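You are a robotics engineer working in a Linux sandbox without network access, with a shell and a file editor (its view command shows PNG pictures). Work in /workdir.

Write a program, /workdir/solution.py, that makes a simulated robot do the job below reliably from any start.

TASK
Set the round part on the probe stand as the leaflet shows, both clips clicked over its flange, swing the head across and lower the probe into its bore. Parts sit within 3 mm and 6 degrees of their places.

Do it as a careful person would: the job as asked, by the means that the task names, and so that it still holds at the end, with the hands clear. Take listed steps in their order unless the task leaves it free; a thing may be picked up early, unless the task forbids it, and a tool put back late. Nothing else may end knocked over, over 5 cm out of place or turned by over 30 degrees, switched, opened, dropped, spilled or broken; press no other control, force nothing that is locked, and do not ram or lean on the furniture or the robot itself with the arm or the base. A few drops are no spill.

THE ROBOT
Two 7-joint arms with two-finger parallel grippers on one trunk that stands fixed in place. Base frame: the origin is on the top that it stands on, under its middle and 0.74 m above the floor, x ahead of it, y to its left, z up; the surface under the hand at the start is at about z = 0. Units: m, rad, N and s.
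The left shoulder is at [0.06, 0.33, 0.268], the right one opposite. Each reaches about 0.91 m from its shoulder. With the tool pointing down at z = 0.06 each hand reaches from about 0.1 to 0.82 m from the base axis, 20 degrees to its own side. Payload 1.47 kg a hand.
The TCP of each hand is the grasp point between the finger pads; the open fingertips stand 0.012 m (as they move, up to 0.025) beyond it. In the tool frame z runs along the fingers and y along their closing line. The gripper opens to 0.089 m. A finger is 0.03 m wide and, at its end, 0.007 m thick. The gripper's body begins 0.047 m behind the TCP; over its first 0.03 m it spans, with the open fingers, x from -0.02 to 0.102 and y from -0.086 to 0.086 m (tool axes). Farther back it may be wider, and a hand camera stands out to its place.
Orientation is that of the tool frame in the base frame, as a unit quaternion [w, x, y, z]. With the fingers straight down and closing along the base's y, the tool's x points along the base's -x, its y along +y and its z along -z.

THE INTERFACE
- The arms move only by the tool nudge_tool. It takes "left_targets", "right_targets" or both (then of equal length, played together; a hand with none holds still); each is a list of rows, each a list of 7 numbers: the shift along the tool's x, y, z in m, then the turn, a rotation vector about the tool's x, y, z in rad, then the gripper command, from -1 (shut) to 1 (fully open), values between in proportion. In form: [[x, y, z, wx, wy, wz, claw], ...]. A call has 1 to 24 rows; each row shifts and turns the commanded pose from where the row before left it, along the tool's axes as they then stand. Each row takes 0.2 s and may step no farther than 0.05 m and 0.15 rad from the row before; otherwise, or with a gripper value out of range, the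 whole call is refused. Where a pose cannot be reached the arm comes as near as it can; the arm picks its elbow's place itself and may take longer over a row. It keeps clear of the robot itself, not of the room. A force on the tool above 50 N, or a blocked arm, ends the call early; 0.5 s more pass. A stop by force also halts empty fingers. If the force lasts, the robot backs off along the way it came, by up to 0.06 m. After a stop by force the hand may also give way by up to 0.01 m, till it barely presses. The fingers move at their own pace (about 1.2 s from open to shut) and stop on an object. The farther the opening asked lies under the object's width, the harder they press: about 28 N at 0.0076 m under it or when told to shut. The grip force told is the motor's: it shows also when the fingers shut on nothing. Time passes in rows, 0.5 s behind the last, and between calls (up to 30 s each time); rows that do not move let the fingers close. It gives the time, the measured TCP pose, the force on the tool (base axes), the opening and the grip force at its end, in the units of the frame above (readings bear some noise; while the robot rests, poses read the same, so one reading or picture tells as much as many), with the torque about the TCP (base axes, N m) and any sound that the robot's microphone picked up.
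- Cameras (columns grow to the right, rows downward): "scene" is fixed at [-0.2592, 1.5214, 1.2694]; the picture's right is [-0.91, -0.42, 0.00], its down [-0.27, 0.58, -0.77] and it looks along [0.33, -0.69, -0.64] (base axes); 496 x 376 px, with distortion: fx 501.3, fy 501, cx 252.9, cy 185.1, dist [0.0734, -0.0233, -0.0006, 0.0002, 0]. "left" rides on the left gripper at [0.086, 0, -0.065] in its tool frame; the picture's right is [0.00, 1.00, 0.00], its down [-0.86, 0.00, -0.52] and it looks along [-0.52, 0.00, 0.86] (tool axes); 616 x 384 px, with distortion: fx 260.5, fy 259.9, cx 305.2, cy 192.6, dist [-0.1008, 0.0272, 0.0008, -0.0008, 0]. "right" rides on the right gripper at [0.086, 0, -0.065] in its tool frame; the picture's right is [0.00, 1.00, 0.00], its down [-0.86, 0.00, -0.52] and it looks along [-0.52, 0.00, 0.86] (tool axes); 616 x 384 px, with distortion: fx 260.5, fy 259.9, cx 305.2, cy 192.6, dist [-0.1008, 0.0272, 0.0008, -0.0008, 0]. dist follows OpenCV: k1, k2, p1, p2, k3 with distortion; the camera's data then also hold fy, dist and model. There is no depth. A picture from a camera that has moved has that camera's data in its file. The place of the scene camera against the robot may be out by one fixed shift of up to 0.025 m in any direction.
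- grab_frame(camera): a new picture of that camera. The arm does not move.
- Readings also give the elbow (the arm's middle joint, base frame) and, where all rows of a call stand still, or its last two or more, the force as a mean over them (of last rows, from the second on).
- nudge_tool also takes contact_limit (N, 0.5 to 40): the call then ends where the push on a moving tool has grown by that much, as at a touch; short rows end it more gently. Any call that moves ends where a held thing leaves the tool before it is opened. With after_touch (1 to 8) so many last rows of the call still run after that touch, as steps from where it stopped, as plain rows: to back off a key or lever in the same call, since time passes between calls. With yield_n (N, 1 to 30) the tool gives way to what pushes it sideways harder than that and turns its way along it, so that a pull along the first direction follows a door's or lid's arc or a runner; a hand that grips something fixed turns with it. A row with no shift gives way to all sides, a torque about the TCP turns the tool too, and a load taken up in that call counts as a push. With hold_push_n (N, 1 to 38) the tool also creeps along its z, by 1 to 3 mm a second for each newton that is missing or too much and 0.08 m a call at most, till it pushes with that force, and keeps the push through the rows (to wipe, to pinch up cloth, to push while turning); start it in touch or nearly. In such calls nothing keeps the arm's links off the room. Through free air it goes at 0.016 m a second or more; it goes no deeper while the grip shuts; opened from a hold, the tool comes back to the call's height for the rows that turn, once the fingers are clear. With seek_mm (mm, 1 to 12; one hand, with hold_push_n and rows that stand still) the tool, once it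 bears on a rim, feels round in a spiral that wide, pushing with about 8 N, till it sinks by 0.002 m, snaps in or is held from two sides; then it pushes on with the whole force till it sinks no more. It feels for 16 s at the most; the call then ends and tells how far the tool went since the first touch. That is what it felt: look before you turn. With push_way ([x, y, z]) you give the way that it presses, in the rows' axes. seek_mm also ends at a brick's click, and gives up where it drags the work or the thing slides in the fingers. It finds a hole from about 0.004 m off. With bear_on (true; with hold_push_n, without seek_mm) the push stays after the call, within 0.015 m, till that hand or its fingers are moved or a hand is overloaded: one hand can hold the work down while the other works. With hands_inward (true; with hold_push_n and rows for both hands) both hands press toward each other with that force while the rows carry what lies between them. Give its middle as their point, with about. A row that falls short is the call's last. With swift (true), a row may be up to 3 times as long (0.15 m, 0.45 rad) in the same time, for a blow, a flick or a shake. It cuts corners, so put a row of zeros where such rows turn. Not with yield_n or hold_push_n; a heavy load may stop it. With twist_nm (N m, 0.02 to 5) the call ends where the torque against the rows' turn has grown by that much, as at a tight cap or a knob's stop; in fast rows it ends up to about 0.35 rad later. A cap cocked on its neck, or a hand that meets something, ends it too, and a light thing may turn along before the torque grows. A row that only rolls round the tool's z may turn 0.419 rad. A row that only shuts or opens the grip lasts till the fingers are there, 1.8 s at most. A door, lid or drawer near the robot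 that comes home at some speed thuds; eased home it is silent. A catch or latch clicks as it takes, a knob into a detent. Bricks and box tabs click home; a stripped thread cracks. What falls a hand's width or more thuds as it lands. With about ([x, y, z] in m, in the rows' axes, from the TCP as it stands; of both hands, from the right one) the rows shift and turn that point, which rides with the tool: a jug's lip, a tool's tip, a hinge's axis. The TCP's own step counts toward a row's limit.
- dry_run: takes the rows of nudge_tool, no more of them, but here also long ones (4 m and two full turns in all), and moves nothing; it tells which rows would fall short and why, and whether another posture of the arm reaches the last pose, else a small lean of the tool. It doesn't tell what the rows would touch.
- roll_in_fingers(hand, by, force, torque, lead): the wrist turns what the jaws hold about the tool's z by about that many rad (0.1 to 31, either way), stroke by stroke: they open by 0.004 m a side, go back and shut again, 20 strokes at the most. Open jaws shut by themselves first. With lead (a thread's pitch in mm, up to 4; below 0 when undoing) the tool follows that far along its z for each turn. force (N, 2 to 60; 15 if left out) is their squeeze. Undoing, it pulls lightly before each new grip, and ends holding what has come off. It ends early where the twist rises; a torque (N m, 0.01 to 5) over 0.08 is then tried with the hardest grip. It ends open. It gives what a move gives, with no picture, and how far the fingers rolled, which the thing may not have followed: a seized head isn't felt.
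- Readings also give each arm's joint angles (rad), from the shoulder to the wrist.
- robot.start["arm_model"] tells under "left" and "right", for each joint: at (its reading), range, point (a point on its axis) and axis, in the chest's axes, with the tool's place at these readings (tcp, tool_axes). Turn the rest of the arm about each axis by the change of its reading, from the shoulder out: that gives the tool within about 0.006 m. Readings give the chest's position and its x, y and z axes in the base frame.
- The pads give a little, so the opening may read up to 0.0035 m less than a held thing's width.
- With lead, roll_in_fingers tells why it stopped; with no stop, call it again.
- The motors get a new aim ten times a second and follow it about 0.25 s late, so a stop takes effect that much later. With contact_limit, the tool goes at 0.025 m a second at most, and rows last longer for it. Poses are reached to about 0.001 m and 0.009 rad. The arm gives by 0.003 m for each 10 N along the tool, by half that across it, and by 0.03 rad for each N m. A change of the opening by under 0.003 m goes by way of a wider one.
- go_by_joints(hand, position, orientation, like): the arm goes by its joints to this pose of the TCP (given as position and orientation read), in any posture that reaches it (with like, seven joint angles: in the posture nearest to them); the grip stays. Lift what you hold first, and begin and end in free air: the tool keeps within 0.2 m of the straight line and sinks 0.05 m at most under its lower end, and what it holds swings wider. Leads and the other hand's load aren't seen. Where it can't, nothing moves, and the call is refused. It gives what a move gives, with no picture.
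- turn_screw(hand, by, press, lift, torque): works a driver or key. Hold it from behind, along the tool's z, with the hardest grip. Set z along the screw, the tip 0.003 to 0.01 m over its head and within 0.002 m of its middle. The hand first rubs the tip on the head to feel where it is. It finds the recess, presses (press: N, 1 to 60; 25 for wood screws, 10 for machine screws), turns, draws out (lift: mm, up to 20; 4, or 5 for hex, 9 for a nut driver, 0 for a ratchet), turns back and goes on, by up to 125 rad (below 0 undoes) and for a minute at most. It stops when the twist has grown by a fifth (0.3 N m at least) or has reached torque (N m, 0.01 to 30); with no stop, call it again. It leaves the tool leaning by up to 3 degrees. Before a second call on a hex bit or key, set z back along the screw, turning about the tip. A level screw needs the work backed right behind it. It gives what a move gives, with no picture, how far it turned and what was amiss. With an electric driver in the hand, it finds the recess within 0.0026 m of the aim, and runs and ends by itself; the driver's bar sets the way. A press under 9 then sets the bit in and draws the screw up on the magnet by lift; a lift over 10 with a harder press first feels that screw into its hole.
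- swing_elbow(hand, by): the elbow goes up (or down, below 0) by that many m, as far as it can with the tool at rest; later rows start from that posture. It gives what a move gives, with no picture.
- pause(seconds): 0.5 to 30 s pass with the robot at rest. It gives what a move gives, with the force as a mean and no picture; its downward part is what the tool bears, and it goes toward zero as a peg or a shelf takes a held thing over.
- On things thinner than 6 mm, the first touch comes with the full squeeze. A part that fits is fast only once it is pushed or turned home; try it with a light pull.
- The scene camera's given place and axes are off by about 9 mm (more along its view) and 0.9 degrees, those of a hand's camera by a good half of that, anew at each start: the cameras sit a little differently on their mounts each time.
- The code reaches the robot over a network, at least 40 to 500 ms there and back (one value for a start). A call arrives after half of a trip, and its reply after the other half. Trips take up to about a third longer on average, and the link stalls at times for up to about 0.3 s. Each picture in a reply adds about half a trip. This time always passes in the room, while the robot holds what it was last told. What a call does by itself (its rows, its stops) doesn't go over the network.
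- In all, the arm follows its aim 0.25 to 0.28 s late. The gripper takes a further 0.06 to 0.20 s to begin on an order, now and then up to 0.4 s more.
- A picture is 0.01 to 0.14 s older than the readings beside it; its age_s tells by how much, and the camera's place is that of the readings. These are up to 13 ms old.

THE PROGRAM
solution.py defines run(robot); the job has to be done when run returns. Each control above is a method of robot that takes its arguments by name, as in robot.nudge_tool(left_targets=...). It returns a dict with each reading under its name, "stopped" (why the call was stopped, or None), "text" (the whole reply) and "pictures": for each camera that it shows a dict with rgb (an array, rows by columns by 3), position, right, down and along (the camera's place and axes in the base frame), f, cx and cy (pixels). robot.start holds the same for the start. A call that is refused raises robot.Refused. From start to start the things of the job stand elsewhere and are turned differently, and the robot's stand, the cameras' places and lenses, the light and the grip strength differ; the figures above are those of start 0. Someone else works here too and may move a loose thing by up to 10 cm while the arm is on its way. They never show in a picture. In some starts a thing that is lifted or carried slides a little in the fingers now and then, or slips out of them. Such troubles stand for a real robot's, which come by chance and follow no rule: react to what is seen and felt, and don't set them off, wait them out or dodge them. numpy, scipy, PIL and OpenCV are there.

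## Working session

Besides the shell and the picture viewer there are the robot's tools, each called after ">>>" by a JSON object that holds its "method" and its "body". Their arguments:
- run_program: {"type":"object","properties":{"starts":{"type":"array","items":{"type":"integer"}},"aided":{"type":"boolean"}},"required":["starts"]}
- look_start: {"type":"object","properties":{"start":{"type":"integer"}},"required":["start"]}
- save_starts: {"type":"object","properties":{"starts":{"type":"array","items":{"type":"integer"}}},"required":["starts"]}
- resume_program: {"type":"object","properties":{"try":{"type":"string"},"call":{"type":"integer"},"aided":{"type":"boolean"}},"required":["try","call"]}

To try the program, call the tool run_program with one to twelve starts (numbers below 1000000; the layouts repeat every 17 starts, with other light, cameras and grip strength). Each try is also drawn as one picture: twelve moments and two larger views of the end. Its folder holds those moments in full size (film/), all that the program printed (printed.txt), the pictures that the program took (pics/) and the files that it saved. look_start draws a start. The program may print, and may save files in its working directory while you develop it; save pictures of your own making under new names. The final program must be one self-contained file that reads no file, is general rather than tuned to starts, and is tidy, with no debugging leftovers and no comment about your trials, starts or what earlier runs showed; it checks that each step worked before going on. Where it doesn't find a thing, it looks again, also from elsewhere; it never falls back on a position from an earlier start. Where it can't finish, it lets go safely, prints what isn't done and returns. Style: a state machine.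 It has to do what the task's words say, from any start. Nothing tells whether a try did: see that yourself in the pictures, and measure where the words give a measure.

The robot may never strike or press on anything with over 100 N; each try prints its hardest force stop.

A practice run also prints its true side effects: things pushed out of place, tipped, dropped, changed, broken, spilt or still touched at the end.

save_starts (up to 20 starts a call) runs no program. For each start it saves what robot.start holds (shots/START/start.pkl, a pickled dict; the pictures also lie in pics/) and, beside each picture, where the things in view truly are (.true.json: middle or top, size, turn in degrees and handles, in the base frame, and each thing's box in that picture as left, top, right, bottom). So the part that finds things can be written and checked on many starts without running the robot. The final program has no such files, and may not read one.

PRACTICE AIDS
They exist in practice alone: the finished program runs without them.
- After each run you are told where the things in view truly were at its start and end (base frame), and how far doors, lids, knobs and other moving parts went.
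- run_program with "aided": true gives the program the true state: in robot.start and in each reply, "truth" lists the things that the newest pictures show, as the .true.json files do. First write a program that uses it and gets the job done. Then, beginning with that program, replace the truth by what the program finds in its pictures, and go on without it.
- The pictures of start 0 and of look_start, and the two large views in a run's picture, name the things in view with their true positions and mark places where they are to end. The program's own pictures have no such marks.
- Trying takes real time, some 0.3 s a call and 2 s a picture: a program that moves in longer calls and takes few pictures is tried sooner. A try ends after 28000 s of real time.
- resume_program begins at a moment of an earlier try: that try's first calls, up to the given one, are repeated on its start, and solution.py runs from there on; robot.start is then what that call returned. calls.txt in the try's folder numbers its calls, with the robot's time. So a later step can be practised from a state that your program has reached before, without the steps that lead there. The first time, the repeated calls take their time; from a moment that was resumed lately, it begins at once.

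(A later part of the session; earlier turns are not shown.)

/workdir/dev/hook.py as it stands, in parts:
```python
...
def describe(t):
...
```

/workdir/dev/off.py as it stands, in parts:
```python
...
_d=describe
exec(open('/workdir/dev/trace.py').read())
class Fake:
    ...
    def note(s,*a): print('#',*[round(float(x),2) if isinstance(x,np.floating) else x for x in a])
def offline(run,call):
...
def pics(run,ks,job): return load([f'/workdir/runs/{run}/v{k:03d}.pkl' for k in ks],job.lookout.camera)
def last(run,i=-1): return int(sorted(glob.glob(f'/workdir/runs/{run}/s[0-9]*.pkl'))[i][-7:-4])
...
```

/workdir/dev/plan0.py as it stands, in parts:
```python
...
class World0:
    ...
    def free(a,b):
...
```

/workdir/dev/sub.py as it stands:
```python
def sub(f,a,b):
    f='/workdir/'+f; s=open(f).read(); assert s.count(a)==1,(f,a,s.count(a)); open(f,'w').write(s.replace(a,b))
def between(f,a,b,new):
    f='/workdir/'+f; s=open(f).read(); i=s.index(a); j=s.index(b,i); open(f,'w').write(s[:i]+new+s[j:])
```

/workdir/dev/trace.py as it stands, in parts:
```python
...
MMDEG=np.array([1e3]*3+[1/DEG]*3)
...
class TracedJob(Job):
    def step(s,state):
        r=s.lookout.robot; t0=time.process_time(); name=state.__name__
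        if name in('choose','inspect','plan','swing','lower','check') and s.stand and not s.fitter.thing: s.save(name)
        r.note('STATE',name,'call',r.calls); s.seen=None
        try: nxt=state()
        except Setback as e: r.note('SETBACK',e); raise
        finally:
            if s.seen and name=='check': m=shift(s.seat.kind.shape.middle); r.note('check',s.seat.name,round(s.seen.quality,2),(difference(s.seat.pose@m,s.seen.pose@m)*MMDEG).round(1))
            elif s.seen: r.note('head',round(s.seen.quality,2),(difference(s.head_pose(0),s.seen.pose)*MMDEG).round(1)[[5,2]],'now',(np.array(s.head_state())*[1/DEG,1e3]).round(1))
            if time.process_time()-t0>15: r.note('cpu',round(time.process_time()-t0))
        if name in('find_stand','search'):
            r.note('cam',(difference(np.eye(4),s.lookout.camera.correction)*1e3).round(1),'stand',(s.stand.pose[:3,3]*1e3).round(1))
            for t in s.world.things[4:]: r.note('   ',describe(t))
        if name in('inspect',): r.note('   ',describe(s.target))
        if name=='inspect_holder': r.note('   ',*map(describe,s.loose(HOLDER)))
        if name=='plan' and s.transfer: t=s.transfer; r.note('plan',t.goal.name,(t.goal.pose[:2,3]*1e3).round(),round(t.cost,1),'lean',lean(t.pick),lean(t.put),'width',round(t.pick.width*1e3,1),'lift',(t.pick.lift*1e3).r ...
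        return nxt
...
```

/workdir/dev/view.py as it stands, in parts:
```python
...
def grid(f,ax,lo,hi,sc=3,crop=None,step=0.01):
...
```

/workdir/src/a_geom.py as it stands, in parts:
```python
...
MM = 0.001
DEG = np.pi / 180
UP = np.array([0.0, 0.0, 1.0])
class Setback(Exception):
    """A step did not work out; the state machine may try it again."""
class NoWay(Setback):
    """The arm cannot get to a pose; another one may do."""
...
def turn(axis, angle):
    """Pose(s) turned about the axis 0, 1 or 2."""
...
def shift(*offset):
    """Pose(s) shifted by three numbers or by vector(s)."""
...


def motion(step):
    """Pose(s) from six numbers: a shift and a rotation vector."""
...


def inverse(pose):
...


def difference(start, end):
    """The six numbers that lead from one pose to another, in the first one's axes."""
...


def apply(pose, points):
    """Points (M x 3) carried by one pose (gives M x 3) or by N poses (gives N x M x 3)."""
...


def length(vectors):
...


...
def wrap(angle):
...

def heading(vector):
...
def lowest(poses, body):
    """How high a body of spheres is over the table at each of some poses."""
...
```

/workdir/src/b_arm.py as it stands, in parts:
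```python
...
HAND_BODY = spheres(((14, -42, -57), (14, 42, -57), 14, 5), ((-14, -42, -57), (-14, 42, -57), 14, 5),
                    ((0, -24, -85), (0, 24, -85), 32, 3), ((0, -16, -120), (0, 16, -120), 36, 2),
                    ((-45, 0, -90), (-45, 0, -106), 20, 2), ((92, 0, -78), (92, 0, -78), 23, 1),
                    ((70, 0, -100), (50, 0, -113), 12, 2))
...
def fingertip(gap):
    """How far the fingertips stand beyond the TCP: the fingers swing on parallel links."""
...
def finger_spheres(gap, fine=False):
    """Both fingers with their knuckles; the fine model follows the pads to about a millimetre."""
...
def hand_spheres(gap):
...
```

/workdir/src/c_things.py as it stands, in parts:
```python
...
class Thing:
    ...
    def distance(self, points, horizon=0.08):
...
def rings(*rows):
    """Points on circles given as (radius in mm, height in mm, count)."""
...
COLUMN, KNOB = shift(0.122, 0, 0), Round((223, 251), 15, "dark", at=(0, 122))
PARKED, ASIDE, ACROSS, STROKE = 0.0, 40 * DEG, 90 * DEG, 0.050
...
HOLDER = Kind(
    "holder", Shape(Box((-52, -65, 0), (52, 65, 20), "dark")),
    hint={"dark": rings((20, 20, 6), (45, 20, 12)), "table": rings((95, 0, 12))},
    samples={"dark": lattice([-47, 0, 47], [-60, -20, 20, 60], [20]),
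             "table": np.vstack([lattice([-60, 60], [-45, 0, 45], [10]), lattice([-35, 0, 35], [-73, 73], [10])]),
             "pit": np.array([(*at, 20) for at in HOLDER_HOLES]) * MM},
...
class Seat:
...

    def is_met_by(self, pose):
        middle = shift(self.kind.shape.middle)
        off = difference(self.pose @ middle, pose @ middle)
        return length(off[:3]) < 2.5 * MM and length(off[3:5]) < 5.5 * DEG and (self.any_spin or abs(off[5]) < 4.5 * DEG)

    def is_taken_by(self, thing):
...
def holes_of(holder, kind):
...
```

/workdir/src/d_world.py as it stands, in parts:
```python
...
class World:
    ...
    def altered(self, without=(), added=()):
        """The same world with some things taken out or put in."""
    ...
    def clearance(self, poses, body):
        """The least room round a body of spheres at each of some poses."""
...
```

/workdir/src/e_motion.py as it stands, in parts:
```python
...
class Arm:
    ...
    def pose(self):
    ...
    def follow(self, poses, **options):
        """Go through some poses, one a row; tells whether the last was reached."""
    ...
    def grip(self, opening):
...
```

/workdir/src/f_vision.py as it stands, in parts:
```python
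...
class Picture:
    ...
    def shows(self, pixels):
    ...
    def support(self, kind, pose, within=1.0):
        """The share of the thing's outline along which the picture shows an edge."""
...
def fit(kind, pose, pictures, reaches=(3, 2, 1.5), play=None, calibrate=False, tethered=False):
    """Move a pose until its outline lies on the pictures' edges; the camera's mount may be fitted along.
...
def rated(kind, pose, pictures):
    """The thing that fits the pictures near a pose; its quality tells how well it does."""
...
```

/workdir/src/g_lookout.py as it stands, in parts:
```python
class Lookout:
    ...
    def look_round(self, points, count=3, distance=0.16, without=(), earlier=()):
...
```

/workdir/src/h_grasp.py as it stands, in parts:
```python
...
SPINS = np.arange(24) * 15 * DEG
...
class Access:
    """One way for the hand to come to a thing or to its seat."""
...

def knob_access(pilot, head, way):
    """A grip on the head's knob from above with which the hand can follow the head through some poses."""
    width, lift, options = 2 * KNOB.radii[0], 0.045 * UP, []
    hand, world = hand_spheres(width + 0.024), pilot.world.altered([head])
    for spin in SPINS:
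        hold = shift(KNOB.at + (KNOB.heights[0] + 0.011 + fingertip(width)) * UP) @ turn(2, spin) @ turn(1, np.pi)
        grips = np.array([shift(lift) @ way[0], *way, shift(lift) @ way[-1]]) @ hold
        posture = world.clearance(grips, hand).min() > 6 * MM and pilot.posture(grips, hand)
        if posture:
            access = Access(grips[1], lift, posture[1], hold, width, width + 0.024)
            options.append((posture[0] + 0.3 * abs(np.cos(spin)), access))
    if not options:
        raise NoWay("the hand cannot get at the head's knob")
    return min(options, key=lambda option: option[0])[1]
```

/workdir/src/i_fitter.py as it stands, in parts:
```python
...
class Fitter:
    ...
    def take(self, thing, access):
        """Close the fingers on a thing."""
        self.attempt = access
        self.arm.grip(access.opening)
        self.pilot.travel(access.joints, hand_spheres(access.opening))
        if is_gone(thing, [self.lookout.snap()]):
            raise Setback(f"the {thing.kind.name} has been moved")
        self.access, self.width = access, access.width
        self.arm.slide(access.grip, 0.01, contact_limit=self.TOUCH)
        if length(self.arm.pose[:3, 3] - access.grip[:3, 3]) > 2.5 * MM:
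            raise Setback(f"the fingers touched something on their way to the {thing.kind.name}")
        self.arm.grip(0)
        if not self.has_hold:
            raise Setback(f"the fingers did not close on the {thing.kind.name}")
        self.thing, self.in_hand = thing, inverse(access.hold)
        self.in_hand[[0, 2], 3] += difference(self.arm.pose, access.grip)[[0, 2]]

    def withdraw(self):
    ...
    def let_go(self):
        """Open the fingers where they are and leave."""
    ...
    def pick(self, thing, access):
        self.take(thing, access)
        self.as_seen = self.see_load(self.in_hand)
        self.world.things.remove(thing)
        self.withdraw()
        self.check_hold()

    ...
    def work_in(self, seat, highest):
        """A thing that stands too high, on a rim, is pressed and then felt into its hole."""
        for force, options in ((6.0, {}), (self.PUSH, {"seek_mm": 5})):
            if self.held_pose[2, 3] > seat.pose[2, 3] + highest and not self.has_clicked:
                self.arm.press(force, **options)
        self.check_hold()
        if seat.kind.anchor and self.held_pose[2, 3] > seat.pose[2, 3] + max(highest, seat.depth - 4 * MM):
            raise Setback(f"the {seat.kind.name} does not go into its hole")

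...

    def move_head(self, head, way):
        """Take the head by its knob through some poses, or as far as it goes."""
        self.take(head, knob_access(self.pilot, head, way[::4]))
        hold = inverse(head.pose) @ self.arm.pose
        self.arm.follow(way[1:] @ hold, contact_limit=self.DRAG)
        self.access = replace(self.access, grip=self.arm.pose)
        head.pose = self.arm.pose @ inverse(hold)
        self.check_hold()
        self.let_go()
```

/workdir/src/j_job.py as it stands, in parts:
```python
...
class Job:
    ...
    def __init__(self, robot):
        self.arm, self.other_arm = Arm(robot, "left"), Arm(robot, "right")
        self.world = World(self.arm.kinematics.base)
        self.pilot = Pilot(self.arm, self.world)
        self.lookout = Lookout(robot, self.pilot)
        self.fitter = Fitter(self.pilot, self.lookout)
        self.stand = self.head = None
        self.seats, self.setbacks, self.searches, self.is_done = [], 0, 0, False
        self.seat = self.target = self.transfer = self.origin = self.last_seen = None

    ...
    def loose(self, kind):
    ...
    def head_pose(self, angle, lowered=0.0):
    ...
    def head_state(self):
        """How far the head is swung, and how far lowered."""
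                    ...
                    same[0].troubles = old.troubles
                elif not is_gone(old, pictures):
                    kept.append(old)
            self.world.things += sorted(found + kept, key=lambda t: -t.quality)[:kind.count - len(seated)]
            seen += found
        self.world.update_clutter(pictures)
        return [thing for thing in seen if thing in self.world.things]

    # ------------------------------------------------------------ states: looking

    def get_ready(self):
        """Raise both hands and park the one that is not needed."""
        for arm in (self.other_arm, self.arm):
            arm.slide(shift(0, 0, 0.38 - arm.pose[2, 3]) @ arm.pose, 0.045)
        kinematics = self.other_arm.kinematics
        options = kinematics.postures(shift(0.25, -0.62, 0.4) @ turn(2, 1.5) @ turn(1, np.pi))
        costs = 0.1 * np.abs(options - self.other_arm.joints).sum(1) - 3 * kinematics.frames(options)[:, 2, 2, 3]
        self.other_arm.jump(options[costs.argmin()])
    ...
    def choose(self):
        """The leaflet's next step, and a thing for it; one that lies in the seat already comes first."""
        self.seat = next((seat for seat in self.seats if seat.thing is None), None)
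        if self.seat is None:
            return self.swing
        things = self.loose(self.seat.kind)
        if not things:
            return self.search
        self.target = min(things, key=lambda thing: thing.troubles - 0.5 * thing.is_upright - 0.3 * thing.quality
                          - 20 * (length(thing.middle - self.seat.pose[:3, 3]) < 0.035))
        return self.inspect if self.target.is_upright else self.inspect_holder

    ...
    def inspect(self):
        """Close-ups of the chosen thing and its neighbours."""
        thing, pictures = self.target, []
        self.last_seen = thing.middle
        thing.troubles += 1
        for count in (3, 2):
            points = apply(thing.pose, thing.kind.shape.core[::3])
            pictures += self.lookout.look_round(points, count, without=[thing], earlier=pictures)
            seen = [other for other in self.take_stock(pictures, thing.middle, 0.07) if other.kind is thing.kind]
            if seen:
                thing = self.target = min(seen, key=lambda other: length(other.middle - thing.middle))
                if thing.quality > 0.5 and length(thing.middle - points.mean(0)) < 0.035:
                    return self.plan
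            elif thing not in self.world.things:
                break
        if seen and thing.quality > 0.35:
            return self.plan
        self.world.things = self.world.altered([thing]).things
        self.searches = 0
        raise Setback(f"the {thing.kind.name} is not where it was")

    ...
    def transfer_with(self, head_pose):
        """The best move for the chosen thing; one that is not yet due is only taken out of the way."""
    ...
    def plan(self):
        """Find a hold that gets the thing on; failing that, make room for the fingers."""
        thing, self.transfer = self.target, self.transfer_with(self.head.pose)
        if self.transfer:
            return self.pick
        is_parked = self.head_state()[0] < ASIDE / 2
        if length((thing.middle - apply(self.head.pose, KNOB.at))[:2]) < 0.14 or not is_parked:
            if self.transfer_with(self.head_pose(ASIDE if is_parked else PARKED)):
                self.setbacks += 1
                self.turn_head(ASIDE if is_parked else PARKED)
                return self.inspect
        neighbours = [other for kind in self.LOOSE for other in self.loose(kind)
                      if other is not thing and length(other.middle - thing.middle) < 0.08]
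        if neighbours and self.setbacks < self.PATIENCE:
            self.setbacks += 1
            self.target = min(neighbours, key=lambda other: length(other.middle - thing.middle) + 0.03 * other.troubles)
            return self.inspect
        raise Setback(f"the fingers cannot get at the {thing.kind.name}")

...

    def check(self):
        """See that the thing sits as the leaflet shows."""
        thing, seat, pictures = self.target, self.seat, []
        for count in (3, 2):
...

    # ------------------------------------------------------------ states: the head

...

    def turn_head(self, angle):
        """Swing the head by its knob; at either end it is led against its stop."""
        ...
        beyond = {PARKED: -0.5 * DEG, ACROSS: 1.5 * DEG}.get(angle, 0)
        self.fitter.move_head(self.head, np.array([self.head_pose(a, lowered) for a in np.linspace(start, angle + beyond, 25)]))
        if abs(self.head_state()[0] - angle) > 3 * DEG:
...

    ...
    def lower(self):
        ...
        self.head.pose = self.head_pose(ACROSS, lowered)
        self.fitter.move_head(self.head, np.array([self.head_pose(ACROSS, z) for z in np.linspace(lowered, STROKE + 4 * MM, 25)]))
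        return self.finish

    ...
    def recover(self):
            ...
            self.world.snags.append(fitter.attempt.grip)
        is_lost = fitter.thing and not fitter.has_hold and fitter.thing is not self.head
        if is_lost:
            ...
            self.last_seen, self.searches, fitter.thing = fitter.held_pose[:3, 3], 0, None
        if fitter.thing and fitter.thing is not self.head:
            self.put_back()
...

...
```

```bash
cd /workdir && export OMP_NUM_THREADS=1; python - <<'E'
exec(open('/workdir/dev/sub.py').read())
between('src/g_lookout.py','''        yaws, leans, spans = (grid''','''        if yaw is not None:''','''        yaws, leans, spans = (grid.ravel() for grid in np.meshgrid(
            np.arange(24) * 15 * DEG, np.array([-70, -55, -42, -30, -15, 0, 15, 30]) * DEG, [1, 1.3, 1.7, 2.2]))
        poses = (shift(target) @ turn(2, yaws) @ turn(1, np.pi + leans) @ shift(-distance * spans[:, None] * UP)
                 @ turn(1, self.SQUINT) @ shift(-self.MOUNT))
        room = np.minimum(self.world.clearance(poses, hand), lowest(poses, hand) - 0.035)
        yaws, leans, spans, poses, room = (values[room > 0.014] for values in (yaws, leans, spans, poses, room))
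        eyes = apply(poses, self.MOUNT)
        lines = points[:, None] + (eyes[:, None, None] - points[:, None]) * np.geomspace(0.03, 1, 24)[:, None]
        hidden = (self.world.altered(without).distance(lines) < 0).any(-1).mean(-1)
        costs = 6 * hidden + (np.abs(np.abs(leans) - lean) / (20 * DEG)) ** 2 + 2.5 * (spans - 1) + 0.01 / room
''')
between('src/g_lookout.py','''        room = np.minimum(self.world.clearance(poses, hand), lowest(poses, hand) - 0.035)
        costs = np.where''','''            posture = self''','''        options = []
        for k in np.argsort(costs)[:200]:
''')
E
sed -n 20,52p src/g_lookout.py; cat > dev/events.py <<'E'
exec(open('/workdir/dev/off.py').read())
def events(run,state):
    """(call at start of state, [picture numbers], following # lines)"""
    out=[]; cur=None
    for l in open(f'/workdir/runs/{run}/log.txt'):
        m=re.match(r'# STATE (\w+) call (\d+)',l)
        if m: cur=[int(m[2]),[],[],None] if m[1]==state else None; out+=[cur] if cur else []; (out and out[-1][3] is None and not cur) and out[-1].__setitem__(3,(m[1],int(m[2])))
        elif cur and ' PIC v' in l: cur[1].append(int(l.split('v')[-1]))
        elif cur and l[0]=='#': cur[2].append(l.strip())
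    return out
RUNS=[r.split('/')[-1] for r in sorted(glob.glob('/workdir/runs/02[79]_*'))]
E
cat > /tmp/a.py <<'E'
exec(open('/workdir/dev/events.py').read())
for run in RUNS:
    for call,ks,notes,nxt in events(run,'inspect'):
        if not nxt or nxt[0]!='plan': continue
        j=offline(run,nxt[1]); t=j.target
        if not(t.is_upright and t.kind.anchor and t.pose[2,3]>0.003): continue
        P=pics(run,ks,j); holes=[s.pose for s in holes_of(j.loose(HOLDER)[0],t.kind)+j.seats]; h=min(holes,key=lambda h:length(h[:3,3]-t.pose[:3,3]))
        sq=shift(h[:3,3])@turn(2,heading(t.pose[:3,0])); play=np.diag([2*MM,2*MM,0,0,0,6*DEG]); sq=fit(t.kind,sq,P,(3,2,1.5),play)
        sup=lambda p:np.array([q.support(t.kind,p) for q in P]).round(2)
        print(run,call,t.kind.name[:4],f'tilt {np.arccos(t.pose[2,2])/DEG:.1f} foot',((t.pose[:3,3]-h[:3,3])*1e3).round(1),sup(t.pose),'| snapped',((sq[:3,3]-h[:3,3])*1e3).round(1),f'dspin {wrap(heading(sq[:3,0])-heading(t.pose[:3,0]))/DEG:.1f}',sup(sq))
E
timeout 500 python /tmp/a.py
```

```text
    def look(self, points, distance, lean=30 * DEG, earlier=(), without=(), yaw=None):
        """A picture of some points, leaning by about so much, from another side than the earlier pictures."""
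        target, hand = np.mean(points, 0), hand_spheres(FULL_GAP)
        if self.arm.opening != FULL_GAP:
            hand = np.vstack([hand, finger_spheres(self.arm.gap)])
        yaws, leans, spans = (grid.ravel() for grid in np.meshgrid(
            np.arange(24) * 15 * DEG, np.array([-70, -55, -42, -30, -15, 0, 15, 30]) * DEG, [1, 1.3, 1.7, 2.2]))
        poses = (shift(target) @ turn(2, yaws) @ turn(1, np.pi + leans) @ shift(-distance * spans[:, None] * UP)
                 @ turn(1, self.SQUINT) @ shift(-self.MOUNT))
        room = np.minimum(self.world.clearance(poses, hand), lowest(poses, hand) - 0.035)
        yaws, leans, spans, poses, room = (values[room > 0.014] for values in (yaws, leans, spans, poses, room))
        eyes = apply(poses, self.MOUNT)
        lines = points[:, None] + (eyes[:, None, None] - points[:, None]) * np.geomspace(0.03, 1, 24)[:, None]
        hidden = (self.world.altered(without).distance(lines) < 0).any(-1).mean(-1)
        costs = 6 * hidden + (np.abs(np.abs(leans) - lean) / (20 * DEG)) ** 2 + 2.5 * (spans - 1) + 0.01 / room
        if yaw is not None:
            costs += np.abs(wrap(yaws - yaw))
        for picture in earlier:
            former = (picture.eye - target) / length(picture.eye - target)
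            costs += 3 * ramp(np.arccos(((eyes - target) @ former / length(eyes - target)).clip(-1, 1)), 50 * DEG, 0)
        options = []
        for k in np.argsort(costs)[:200]:
            posture = self.pilot.posture([poses[k]], hand)
            if posture:
                options.append((costs[k] + posture[0] + 0.25 * np.abs(posture[1] - self.arm.joints).max(), posture[1]))
            if len(options) == 10:
                break
        for _, joints in sorted(options, key=lambda option: option[0])[:4]:
            with contextlib.suppress(NoWay):
                self.pilot.travel(joints, hand_spheres(self.arm.gap))
                self.arm.grip(FULL_GAP)
                return self.snap()
027_start38 289 clip tilt 2.0 foot [ 0.5 -0.9 -0.4] [0.6  0.67 0.56] | snapped [-0.8 -0.5  0. ] dspin -1.0 [0.58 0.66 0.51]
029_start39 297 clip tilt 1.8 foot [ 0.4 -1.1 -0.7] [0.65 0.49 0.57] | snapped [-0.3  0.1 -0. ] dspin -1.0 [0.66 0.44 0.54]
029_start39 390 clip tilt 1.0 foot [ 0.8 -0.1 -0.4] [0.66 0.68 0.48] | snapped [ 0.1  0.2 -0. ] dspin 0.1 [0.63 0.7  0.46]
029_start40 469 clip tilt 2.1 foot [-0.9  1.  -0.6] [0.67 0.78 0.59] | snapped [-0.1 -0.1  0. ] dspin 0.6 [0.59 0.77 0.63]
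029_start42 128 cent tilt 0.2 foot [ 0.5  0.2 -0.1] [0.74 0.71 0.79] | snapped [0.5 0.1 0. ] dspin -1.7 [0.73 0.72 0.75]
029_start42 386 clip tilt 5.8 foot [ 0.9  4.2 -0.2] [0.69 0.47 0.55] | snapped [-0.1  0.3  0. ] dspin 2.6 [0.56 0.57 0.51]
029_start42 429 clip tilt 7.4 foot [-5.3  0.5 -0.7] [0.52 0.55 0.54] | snapped [0.2 0.6 0. ] dspin 4.2 [0.39 0.49 0.55]
029_start42 462 clip tilt 1.6 foot [-1.  -0.2 -1. ] [0.61 0.5  0.54] | snapped [ 0.1 -0.4  0. ] dspin -0.0 [0.62 0.43 0.5 ]
029_start44 353 clip tilt 1.5 foot [ 1.3  0.6 -0.6] [0.79 0.62 0.5 ] | snapped [0.1 0.6 0. ] dspin -0.8 [0.76 0.62 0.46]
029_start44 380 clip tilt 0.4 foot [ 0.4  0.2 -1.1] [0.48 0.58 0.62] | snapped [0.7 0.  0. ] dspin 0.4 [0.38 0.49 0.52]
```

```bash
cd /workdir && export OMP_NUM_THREADS=1; python - <<'E'
exec(open('/workdir/dev/sub.py').read())
s=open('src/h_grasp.py').read(); s=s[:s.index('def knob_access')]+'''def access_from_above(pilot, thing, waist, way, play):
    """A grip on a waist from above with which the hand can follow the thing through some poses."""
    width, lift, (low, high) = 2 * waist.radii[0], 0.045 * UP, waist.heights
    world, opening, options = pilot.world.altered([thing]), width + 2 * play, []
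    hand = np.vstack([HAND_BODY, finger_spheres(opening, fine=True), finger_spheres(width, fine=True)])
    for bite in np.linspace(min(high - low - 3 * MM, 0.017), 5 * MM, 4):
        for spin in SPINS:
            hold = shift(waist.at + (high - bite + fingertip(width)) * UP) @ turn(2, spin) @ turn(1, np.pi)
            grips = np.array([shift(lift) @ way[0], *way, shift(lift) @ way[-1]]) @ hold
            posture = world.clearance(grips, hand).min() > play / 2 and pilot.posture(grips, hand_spheres(opening))
            if posture:
                options.append((posture[0] + 0.3 * abs(np.cos(spin)), Access(grips[1], lift, posture[1], hold, width, opening)))
        if options:
            return min(options, key=lambda option: option[0])[1]
    raise NoWay(f"the hand cannot get at the {thing.kind.name} from above")
'''; open('src/h_grasp.py','w').write(s)
s=open('src/i_fitter.py').read(); s=s[:s.index('    def move_head')]+'''    def lead(self, thing, waist, way, play):
        """Take a thing from above and lead it, without lifting it, through some poses or as far as it goes."""
        self.take(thing, access_from_above(self.pilot, thing, waist, way[::4], play))
        hold = inverse(thing.pose) @ self.arm.pose
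        self.arm.follow(way[1:] @ hold, contact_limit=self.DRAG)
        self.access = replace(self.access, grip=self.arm.pose)
        thing.pose = self.arm.pose @ inverse(hold)
        self.let_go()
'''; open('src/i_fitter.py','w').write(s)
sub('src/i_fitter.py','''        self.thing, self.in_hand = thing, inverse(access.hold)
        self.in_hand[[0, 2], 3] += difference(self.arm.pose, access.grip)[[0, 2]]
''','')
sub('src/i_fitter.py','''        self.take(thing, access)
        self.as_seen''','''        self.take(thing, access)
        self.thing, self.in_hand = thing, inverse(access.hold)
        self.in_hand[[0, 2], 3] += difference(self.arm.pose, access.grip)[[0, 2]]
        self.as_seen''')
sub('src/i_fitter.py','{"seek_mm": 5}','{"seek_mm": 4}')
sub('src/c_things.py','''    def is_met_by(self, pose):
        middle = shift(self.kind.shape.middle)
        off = difference(self.pose @ middle, pose @ middle)
        return length(off[:3]) < 2.5 * MM and length(off[3:5]) < 5.5 * DEG and (self.any_spin or abs(off[5]) < 4.5 * DEG)
''','''    def nearest(self, pose):
        """The seat's pose, spun like the given one where the spin is free."""
        return self.pose @ turn(2, heading((inverse(self.pose) @ pose)[:3, 0]) * self.any_spin)

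    def is_met_by(self, pose, aside=2 * MM, spin=4 * DEG):
        off = difference(self.nearest(pose), pose)
        return length(off[:2]) < aside and abs(off[2]) < 2.5 * MM and length(off[3:5]) < 5 * DEG and abs(off[5]) < spin
''')
J='src/j_job.py'
sub(J,'''    # ------------------------------------------------------------ states: looking
''','''    def steady(self, thing, pictures):
        """A peg that is down in a hole stands upright in it, which tells its place better than pictures do."""
        holes = [hole for holder in self.loose(HOLDER) for hole in holes_of(holder, thing.kind)] + self.seats
        for hole in holes if thing.kind.anchor and thing.is_upright else ():
            off = thing.pose[:3, 3] - hole.pose[:3, 3]
            if hole.kind is thing.kind and length(off[:2]) < 7 * MM and abs(off[2]) < 2.5 * MM:
                upright = shift(hole.pose[:3, 3]) @ turn(2, heading(thing.pose[:3, 0]))
                thing.pose = fit(thing.kind, upright, pictures, play=np.diag([MM, MM, 0, 0, 0, 6 * DEG]))

    def as_seen_in(self, seat, pictures):
        seen = rated(seat.kind, seat.pose, pictures)
        self.steady(seen, pictures)
        self.seen = seen
        return seen

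    # ------------------------------------------------------------ states: looking
''')
sub(J,'''            return self.swing
        things''','''            return self.swing if self.is_reviewed else self.review
        things''')
sub(J,'''        self.seats, self.setbacks, self.searches, self.is_done = [], 0, 0, False
''','''        self.seats, self.setbacks, self.searches = [], 0, 0
        self.is_reviewed = self.is_done = False
''')
sub(J,'''                if thing.quality > 0.5 and length(thing.middle - points.mean(0)) < 0.035:
                    return self.plan
            elif thing not in self.world.things:
                break
        if seen and thing.quality > 0.35:
            return self.plan
''','''                if thing.quality > 0.5 and length(thing.middle - points.mean(0)) < 0.035:
                    break
            elif thing not in self.world.things:
                break
        if seen and thing.quality > 0.35:
            self.steady(thing, pictures)
            return self.plan
''')
sub(J,'''        thing, self.transfer = self.target, self.transfer_with(self.head.pose)
        if self.transfer:
''','''        thing, seat = self.target, self.seat
        if thing.kind is seat.kind and thing.troubles < 5 and (self.fitter.has_clicked or not seat.clicks):
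            if seat.is_met_by(thing.pose):
                return self.check
            if seat.is_met_by(thing.pose, 7 * MM, 60 * DEG):
                return self.adjust
        self.transfer = self.transfer_with(self.head.pose)
        if self.transfer:
''')
between(J,'''    def check(self):''','''    # ------------------------------------------------------------ states: the head''','''    def adjust(self):
        """Turn or shift a thing the last bit into its seat."""
        thing = self.target
        way = thing.pose @ motion(np.linspace(0, 1, 13)[:, None] * difference(thing.pose, self.seat.nearest(thing.pose)))
        self.fitter.lead(thing, thing.kind.waists[0], way, 3 * MM)
        return self.check

    def check(self):
        """See that the thing sits as the leaflet shows."""
        thing, seat, pictures = self.target, self.seat, []
        points = apply(seat.pose, seat.kind.shape.core[::3])
        for count in (3, 2):
            pictures += self.lookout.look_round(points, count, without=[thing], earlier=pictures)
            seen = self.as_seen_in(seat, pictures)
            if seen.quality > 0.4 and seat.is_met_by(seen.pose):
                thing.pose, seat.thing, self.setbacks, self.searches = seat.pose, thing, 0, 0
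                self.world.snags.clear()
                self.fitter.attempt = None
                return self.choose if self.head_state()[0] < ASIDE / 2 else self.park
        if seen.quality > 0.35:
            thing.pose = seen.pose
        raise Setback(f"{seat.name} does not sit as it should")

    def review(self):
        """Before the head comes across, see that the later steps have not shifted what the earlier ones set."""
        pictures = self.lookout.look_round(apply(self.stand.pose, rings((45, 80, 6))), 4, 0.17)
        self.is_reviewed = True
        for seat in self.seats[1:]:
            seen = self.as_seen_in(seat, pictures)
            self.lookout.robot.note('review',seat.name,round(seen.quality,2),(difference(seat.nearest(seen.pose),seen.pose)*MMDEG).round(1))
            if seen.quality < 0.25 or not seat.is_met_by(seen.pose):
                seat.thing.troubles, seat.thing = 0, None
        return self.choose

''')
sub(J,'''self.fitter.move_head(self.head, np.array([self.head_pose(a, lowered) for a in np.linspace(start, angle + beyond, 25)]))''',
'''self.lead_head([self.head_pose(a, lowered) for a in np.linspace(start, angle + beyond, 25)])''')
sub(J,'''self.fitter.move_head(self.head, np.array([self.head_pose(ACROSS, z) for z in np.linspace(lowered, STROKE + 4 * MM, 25)]))''',
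'''self.lead_head([self.head_pose(ACROSS, z) for z in np.linspace(lowered, STROKE + 4 * MM, 25)])''')
sub(J,'''    def turn_head(self, angle):''','''    def lead_head(self, way):
        self.fitter.lead(self.head, KNOB, np.array(way), 0.012)

    def turn_head(self, angle):''')
sub(J,"is_lost = fitter.thing and not fitter.has_hold and fitter.thing is not self.head","is_lost = fitter.thing and not fitter.has_hold")
sub(J,"if fitter.thing and fitter.thing is not self.head:","if fitter.thing:")
sub('dev/trace.py',"m=shift(s.seat.kind.shape.middle); r.note('check',s.seat.name,round(s.seen.quality,2),(difference(s.seat.pose@m,s.seen.pose@m)*MMDEG).round(1))","r.note('check',s.seat.name,round(s.seen.quality,2),(difference(s.seat.nearest(s.seen.pose),s.seen.pose)*MMDEG).round(1))")
sub('dev/trace.py',"elif s.seen: r.note('head'","elif s.seen and name!='review': r.note('head'")
sub('dev/trace.py',"if name=='plan' and s.transfer:","if name=='plan' and nxt==s.pick:")
sub('dev/trace.py',"for t in s.world.things[4:]: r.note('   ',describe(t))","for t in s.world.things[4:]:\n                if name=='find_stand' or t in s.loose(s.seat.kind): r.note('   ',describe(t))")
sub('dev/trace.py',"'swing','lower','check')","'swing','lower','check','review','search')")
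E
cat > /tmp/a.py <<'E'
exec(open('/workdir/dev/off.py').read())
j=offline('029_start44',[c for c in [last('029_start44',i) for i in range(-6,0)]][-2]); print([s.thing is not None for s in j.seats]); j.head.pose=j.head_pose(0)
for s in j.seats[4:]:
    th=s.thing; th.pose=s.pose@(shift(0,.0035,0) if s.any_spin else turn(2,.2)); way = th.pose @ motion(np.linspace(0, 1, 13)[:, None] * difference(th.pose, s.nearest(th.pose))); t0=time.time()
    try: a=access_from_above(j.pilot,th,th.kind.waists[0],way[::4],.003); print(s.name,a.hold[:3,3],heading(a.grip[:3,1])/DEG,a.joints,time.time()-t0)
    except NoWay as e: print(e)
    th.pose=s.pose
a=access_from_above(j.pilot,j.head,KNOB,np.array([j.head_pose(a) for a in np.linspace(0,1.6,7)]),.012); print(a.hold[:3,3],a.joints)
E
timeout 500 python /tmp/a.py; ./mk.sh hook trace
```

```text
[True, True, True, True, True, True, True]
the round part [0.    0.    0.038] 0.051613569367001295 [-0.727 -0.535 -0.028  2.827 -0.019  0.849  0.833] 0.27727484703063965
the left clip [0.    0.    0.061] 101.51076947198348 [-0.973 -0.401  0.115  2.721  0.061  0.82   2.433] 0.2631237506866455
the right clip [0.    0.    0.061] -93.48923052801653 [-0.468 -0.708 -0.139  2.919 -0.113  0.929 -0.567] 0.3741629123687744
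[0.    0.122 0.259] [-0.494 -0.102 -0.253  1.933 -0.026  1.308  0.833]
2144 solution.py
```

```bash
cd /workdir; ls; wc -l src/*.py; cat mk.sh; cat lg
```

```text
__pycache__
dev
lay
lg
mk.sh
p1.txt
p2.txt
pics
runs
shots
solution.py
src
start0
t.py
   167 src/a_geom.py
   132 src/b_arm.py
   160 src/c_things.py
    93 src/d_world.py
   294 src/e_motion.py
   322 src/f_vision.py
    59 src/g_lookout.py
   290 src/h_grasp.py
   177 src/i_fitter.py
   362 src/j_job.py
  2056 total
#!/bin/bash
cd /workdir; cat src/*.py $(for f in "$@"; do echo dev/$f.py; done) > solution.py; python -m py_compile solution.py && wc -l solution.py
#!/bin/bash
# compact log: lg run [from] [to]
sed 's/stopped in row . (left hand): it sank and bears again, or is held from two sides; the commanded pose is now the measured one/SANK/; s/.push_way.: \[[^]]*\]//; s/go_by_joints/go/; s/.contact_limit.: /lim/; s/the left tool went since the first touch/went/; s/stops so far: [^[]*N)\?//; s/  */ /g' /workdir/runs/$1*/log.txt | awk -v a=${2:-0} -v b=${3:-99999} '$1+0>0{c=$1+0} c>=a&&c<=b' | cut -c1-${W:-260}
```

```bash
cd /workdir; cat src/j_job.py
```

```text
# ---------------------------------------------------------------- the job

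class Job:
    """The state machine: each state is a method that returns the next one."""

    LOOSE = (GLASS, PIN, PART, CLIP)
    PATIENCE = 10           # setbacks that one step may take

    def __init__(self, robot):
        self.arm, self.other_arm = Arm(robot, "left"), Arm(robot, "right")
        self.world = World(self.arm.kinematics.base)
        self.pilot = Pilot(self.arm, self.world)
        self.lookout = Lookout(robot, self.pilot)
        self.fitter = Fitter(self.pilot, self.lookout)
        self.stand = self.head = None
        self.seats, self.setbacks, self.searches = [], 0, 0
        self.is_reviewed = self.is_done = False
        self.seat = self.target = self.transfer = self.origin = self.last_seen = None

    def run(self, state=None):
        state = state or self.get_ready
        while state:
            try:
                state = self.step(state)
            except Setback as setback:
                print(f"setback: {setback}")
                self.setbacks += 1
                state = self.recover if self.setbacks < self.PATIENCE + 4 else None
        self.report()

    def step(self, state):
        return state()

    def report(self):
        if self.is_done:
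            print("done: the part is clipped to the stand and the probe is in its bore")
            return
        left = [f"setting {seat.name}" for seat in self.seats if not seat.thing] if self.seats else ["finding the stand"]
        print("not done: " + ", ".join(left + ["swinging the head across and lowering the probe"]))

    # ------------------------------------------------------------ what is known

    def loose(self, kind):
        seated = [seat.thing for seat in self.seats]
        return [thing for thing in self.world.things if thing.kind is kind and thing not in seated]

    def head_pose(self, angle, lowered=0.0):
        return self.stand.pose @ COLUMN @ turn(2, angle) @ shift(0, 0, -lowered)

    def head_state(self):
        """How far the head is swung, and how far lowered."""
        state = difference(self.head_pose(0), self.head.pose)
        return state[5], -state[2]

    def take_stock(self, pictures, centre, radius, kinds=LOOSE):
        """Bring the known things up to date with what new pictures show within a circle; returns those seen."""
        seen = []
        for kind in kinds:
            seated = [seat.thing for seat in self.seats if seat.thing and seat.kind is kind]
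            if len(seated) == kind.count:
                continue
            found = [thing for thing in find(kind, pictures, centre, radius, kind.count)
                     if not any(thing.overlaps(other) for other in seated)]
            kept = []
            for old in self.loose(kind):
                self.world.things.remove(old)
                same = [thing for thing in found if length(thing.middle - old.middle) < 0.02]
                if same:
                    same[0].troubles = old.troubles
                elif not is_gone(old, pictures):
                    kept.append(old)
            self.world.things += sorted(found + kept, key=lambda t: -t.quality)[:kind.count - len(seated)]
            seen += found
        self.world.update_clutter(pictures)
        return [thing for thing in seen if thing in self.world.things]

    def steady(self, thing, pictures):
        """A peg that is down in a hole stands upright in it, which tells its place better than pictures do."""
        holes = [hole for holder in self.loose(HOLDER) for hole in holes_of(holder, thing.kind)] + self.seats
        for hole in holes if thing.kind.anchor and thing.is_upright else ():
            off = thing.pose[:3, 3] - hole.pose[:3, 3]
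            if hole.kind is thing.kind and length(off[:2]) < 7 * MM and abs(off[2]) < 2.5 * MM:
                upright = shift(hole.pose[:3, 3]) @ turn(2, heading(thing.pose[:3, 0]))
                thing.pose = fit(thing.kind, upright, pictures, play=np.diag([MM, MM, 0, 0, 0, 6 * DEG]))

    def as_seen_in(self, seat, pictures):
        seen = rated(seat.kind, seat.pose, pictures)
        self.steady(seen, pictures)
        self.seen = seen
        return seen

    # ------------------------------------------------------------ states: looking

    def get_ready(self):
        """Raise both hands and park the one that is not needed."""
        for arm in (self.other_arm, self.arm):
            arm.slide(shift(0, 0, 0.38 - arm.pose[2, 3]) @ arm.pose, 0.045)
        kinematics = self.other_arm.kinematics
        options = kinematics.postures(shift(0.25, -0.62, 0.4) @ turn(2, 1.5) @ turn(1, np.pi))
        costs = 0.1 * np.abs(options - self.other_arm.joints).sum(1) - 3 * kinematics.frames(options)[:, 2, 2, 3]
        self.other_arm.jump(options[costs.argmin()])
        return self.find_stand

    def find_stand(self):
        """Look over the table from above, then round the stage, which also shows how the camera sits on its mount."""
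        far = [self.lookout.look(np.array([[x, y, 0.3]]), 0.14, lean=0, yaw=0)
               for x, y in ((0.14, 0.72), (0.25, 0.48), (0.16, 0.12), (0.4, 0.2))]
        self.lookout.camera.learn_table(far)
        found = find(STAND, far, np.array([0.25, 0.4, 0]), 0.5)
        if not found:
            raise Setback("the stand is not to be seen")
        stand = found[0]
        head = Thing(HEAD, stand.pose @ COLUMN)
        self.world.things[2:] = [stand, head]
        self.world.update_clutter(far)
        near = self.lookout.look_round(apply(stand.pose, rings((45, 42, 6))), 4, 0.19)
        stand.pose = calibrated(stand.pose, near, far)
        head.pose = stand.pose @ COLUMN
        self.stand, self.head, self.seats = stand, head, leaflet(stand.pose)
        self.world.clutter = Clutter()
        self.world.update_clutter(far + near)
        pictures = far + near + [
            self.lookout.look(apply(stand.pose, lattice([80, 150], [100, 160], [10])), 0.28, lean=45 * DEG),
            self.lookout.look(apply(stand.pose, lattice([80, 170], [-90, -200], [10])), 0.3, lean=20 * DEG)]
        self.take_stock(pictures, apply(stand.pose, [0, -0.08, 0]), 0.36, (HOLDER, *self.LOOSE))
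        return self.choose

    def choose(self):
        """The leaflet's next step, and a thing for it; one that lies in the seat already comes first."""
        self.seat = next((seat for seat in self.seats if seat.thing is None), None)
        if self.seat is None:
            return self.swing if self.is_reviewed else self.review
        things = self.loose(self.seat.kind)
        if not things:
            return self.search
        self.target = min(things, key=lambda thing: thing.troubles - 0.5 * thing.is_upright - 0.3 * thing.quality
                          - 20 * (length(thing.middle - self.seat.pose[:3, 3]) < 0.035))
        return self.inspect if self.target.is_upright else self.inspect_holder

    def search(self):
        """Look for a missing thing where it was last seen, then all round the stand."""
        centre, pictures = apply(self.stand.pose, [0, -0.08, 0]), []
        if self.searches == 0 and self.last_seen is not None:
            centre = self.last_seen * [1, 1, 0]
            pictures = self.lookout.look_round(centre + rings((70, 10, 6)), 3, 0.26)
        else:
            for spot in apply(self.stand.pose @ turn(2, self.searches), rings((160, 10, 5))):
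                with contextlib.suppress(NoWay):
                    pictures += self.lookout.look_round(spot + rings((70, 0, 6)), 2, 0.3)
        self.searches += 1
        self.take_stock(pictures, centre, 0.2 if len(pictures) <= 3 else 0.46)
        if not self.loose(self.seat.kind):
            raise Setback(f"no {self.seat.kind.name} is to be seen")
        return self.choose

    def inspect_holder(self):
        """A thing that lies may have to be stood up in the holder, so its holes must be known well."""
        for holder in self.loose(HOLDER):
            pictures = self.lookout.look_round(apply(holder.pose, rings((45, 20, 6))), 3, 0.2, without=[holder])
            seen = rated(HOLDER, fit(HOLDER, holder.pose, pictures, (8, 5), np.diag([4 * MM, 4 * MM, 0, 0, 0, 4 * DEG])), pictures)
            if seen.quality > 0.4:
                holder.pose = seen.pose
            else:
                self.take_stock(pictures, holder.middle, 0.14, (HOLDER,))
        return self.inspect

    def inspect(self):
        """Close-ups of the chosen thing and its neighbours."""
        thing, pictures = self.target, []
        self.last_seen = thing.middle
        thing.troubles += 1
        for count in (3, 2):
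            points = apply(thing.pose, thing.kind.shape.core[::3])
            pictures += self.lookout.look_round(points, count, without=[thing], earlier=pictures)
            seen = [other for other in self.take_stock(pictures, thing.middle, 0.07) if other.kind is thing.kind]
            if seen:
                thing = self.target = min(seen, key=lambda other: length(other.middle - thing.middle))
                if thing.quality > 0.5 and length(thing.middle - points.mean(0)) < 0.035:
                    break
            elif thing not in self.world.things:
                break
        if seen and thing.quality > 0.35:
            self.steady(thing, pictures)
            return self.plan
        self.world.things = self.world.altered([thing]).things
        self.searches = 0
        raise Setback(f"the {thing.kind.name} is not where it was")

    # ------------------------------------------------------------ states: setting a thing

    def transfer_with(self, head_pose):
        """The best move for the chosen thing; one that is not yet due is only taken out of the way."""
        thing, pilot = self.target, Pilot(self.arm, self.world.altered([self.head], [Thing(HEAD, head_pose)]))
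        seat = next(seat for seat in self.seats if seat.kind is thing.kind and not seat.thing)
        for play in (4 * MM, 2.5 * MM):
            planner = Planner(pilot, thing, seat, play)
            transfer = planner.best() if seat is self.seat else planner.detour()
            if transfer:
                return transfer
        return None

    def plan(self):
        """Find a hold that gets the thing on; failing that, make room for the fingers."""
        thing, seat = self.target, self.seat
        if thing.kind is seat.kind and thing.troubles < 5 and (self.fitter.has_clicked or not seat.clicks):
            if seat.is_met_by(thing.pose):
                return self.check
            if seat.is_met_by(thing.pose, 7 * MM, 60 * DEG):
                return self.adjust
        self.transfer = self.transfer_with(self.head.pose)
        if self.transfer:
            return self.pick
        is_parked = self.head_state()[0] < ASIDE / 2
        if length((thing.middle - apply(self.head.pose, KNOB.at))[:2]) < 0.14 or not is_parked:
            if self.transfer_with(self.head_pose(ASIDE if is_parked else PARKED)):
                self.setbacks += 1
                self.turn_head(ASIDE if is_parked else PARKED)
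                return self.inspect
        neighbours = [other for kind in self.LOOSE for other in self.loose(kind)
                      if other is not thing and length(other.middle - thing.middle) < 0.08]
        if neighbours and self.setbacks < self.PATIENCE:
            self.setbacks += 1
            self.target = min(neighbours, key=lambda other: length(other.middle - thing.middle) + 0.03 * other.troubles)
            return self.inspect
        raise Setback(f"the fingers cannot get at the {thing.kind.name}")

    def pick(self):
        thing = self.target
        height = apply(thing.pose, thing.kind.shape.vertices)[:, 2].min()
        self.origin = Seat("its place", thing.kind, thing.pose, PEG_LENGTH * (thing.is_upright and height > 4 * MM), any_spin=False)
        self.fitter.pick(thing, self.transfer.pick)
        return self.put

    def put(self):
        goal = self.transfer.goal
        self.last_seen = goal.pose[:3, 3]
        self.fitter.put(goal, self.transfer.put)
        if goal is self.seat:
            return self.check
        self.setbacks += 0.5
        return self.inspect if self.target.kind is self.seat.kind and self.setbacks < self.PATIENCE else self.recover

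    def adjust(self):
        """Turn or shift a thing the last bit into its seat."""
        thing = self.target
        way = thing.pose @ motion(np.linspace(0, 1, 13)[:, None] * difference(thing.pose, self.seat.nearest(thing.pose)))
        self.fitter.lead(thing, thing.kind.waists[0], way, 3 * MM)
        return self.check

    def check(self):
        """See that the thing sits as the leaflet shows."""
        thing, seat, pictures = self.target, self.seat, []
        points = apply(seat.pose, seat.kind.shape.core[::3])
        for count in (3, 2):
            pictures += self.lookout.look_round(points, count, without=[thing], earlier=pictures)
            seen = self.as_seen_in(seat, pictures)
            if seen.quality > 0.4 and seat.is_met_by(seen.pose):
                thing.pose, seat.thing, self.setbacks, self.searches = seat.pose, thing, 0, 0
                self.world.snags.clear()
                self.fitter.attempt = None
                return self.choose if self.head_state()[0] < ASIDE / 2 else self.park
        if seen.quality > 0.35:
            thing.pose = seen.pose
        raise Setback(f"{seat.name} does not sit as it should")

    def review(self):
        """Before the head comes across, see that the later steps have not shifted what the earlier ones set."""
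        pictures = self.lookout.look_round(apply(self.stand.pose, rings((45, 80, 6))), 4, 0.17)
        self.is_reviewed = True
        for seat in self.seats[1:]:
            seen = self.as_seen_in(seat, pictures)
            self.lookout.robot.note('review',seat.name,round(seen.quality,2),(difference(seat.nearest(seen.pose),seen.pose)*MMDEG).round(1))
            if seen.quality < 0.25 or not seat.is_met_by(seen.pose):
                seat.thing.troubles, seat.thing = 0, None
        return self.choose

    # ------------------------------------------------------------ states: the head

    def see_head(self):
        knob = apply(self.head.pose, KNOB.vertices[32::8])
        seen = find_head(self.head_pose(0), self.lookout.look_round(knob, 2, 0.2, without=[self.head]))
        self.seen = seen
        if seen.quality < 0.4:
            raise Setback("the head is not to be made out")
        self.head.pose = seen.pose

    def lead_head(self, way):
        self.fitter.lead(self.head, KNOB, np.array(way), 0.012)

    def turn_head(self, angle):
        """Swing the head by its knob; at either end it is led against its stop."""
        self.see_head()
        start, lowered = self.head_state()
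        beyond = {PARKED: -0.5 * DEG, ACROSS: 1.5 * DEG}.get(angle, 0)
        self.lead_head([self.head_pose(a, lowered) for a in np.linspace(start, angle + beyond, 25)])
        if abs(self.head_state()[0] - angle) > 3 * DEG:
            raise Setback("the head does not swing all the way")

    def park(self):
        self.turn_head(PARKED)
        return self.choose

    def swing(self):
        if abs(self.head_state()[0] - ACROSS) > 1.5 * DEG:
            self.turn_head(ACROSS)
        return self.lower

    def lower(self):
        """Push the head down the column to its stop, which brings the probe into the bore."""
        self.see_head()
        angle, lowered = self.head_state()
        if abs(angle - ACROSS) > 2 * DEG:
            raise Setback("the probe is not over the bore")
        self.head.pose = self.head_pose(ACROSS, lowered)
        self.lead_head([self.head_pose(ACROSS, z) for z in np.linspace(lowered, STROKE + 4 * MM, 25)])
        return self.finish

    def finish(self):
        """With the hand clear, see that the head has stayed across and down."""
        self.see_head()
        angle, lowered = self.head_state()
        if abs(angle - ACROSS) > 2 * DEG or lowered < STROKE - 4 * MM:
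            raise Setback("the head is not across and down")
        self.is_done = True
        return None

    # ------------------------------------------------------------ states: after a setback

    def recover(self):
        """Get the hand empty and clear, and go on from what is then known."""
        fitter = self.fitter
        if fitter.attempt:
            self.world.snags.append(fitter.attempt.grip)
        is_lost = fitter.thing and not fitter.has_hold
        if is_lost:
            self.world.things = self.world.altered([fitter.thing]).things
            self.last_seen, self.searches, fitter.thing = fitter.held_pose[:3, 3], 0, None
        if fitter.thing:
            self.put_back()
        elif fitter.access:
            fitter.let_go()
        fitter.attempt = None
        if self.setbacks >= self.PATIENCE:
            return None
        return self.search if is_lost else self.choose if self.stand else self.find_stand

    def put_back(self):
        """Return the held thing to where it was taken from, or else set it down where the hand is."""
        fitter = self.fitter
        if fitter.access:
            fitter.withdraw()
        try:
            fitter.put(self.origin, self.transfer.pick)
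        except NoWay:
            self.last_seen, self.searches = fitter.held_pose[:3, 3], 0
            fitter.set_down()


def run(robot):
    Job(robot).run()
```

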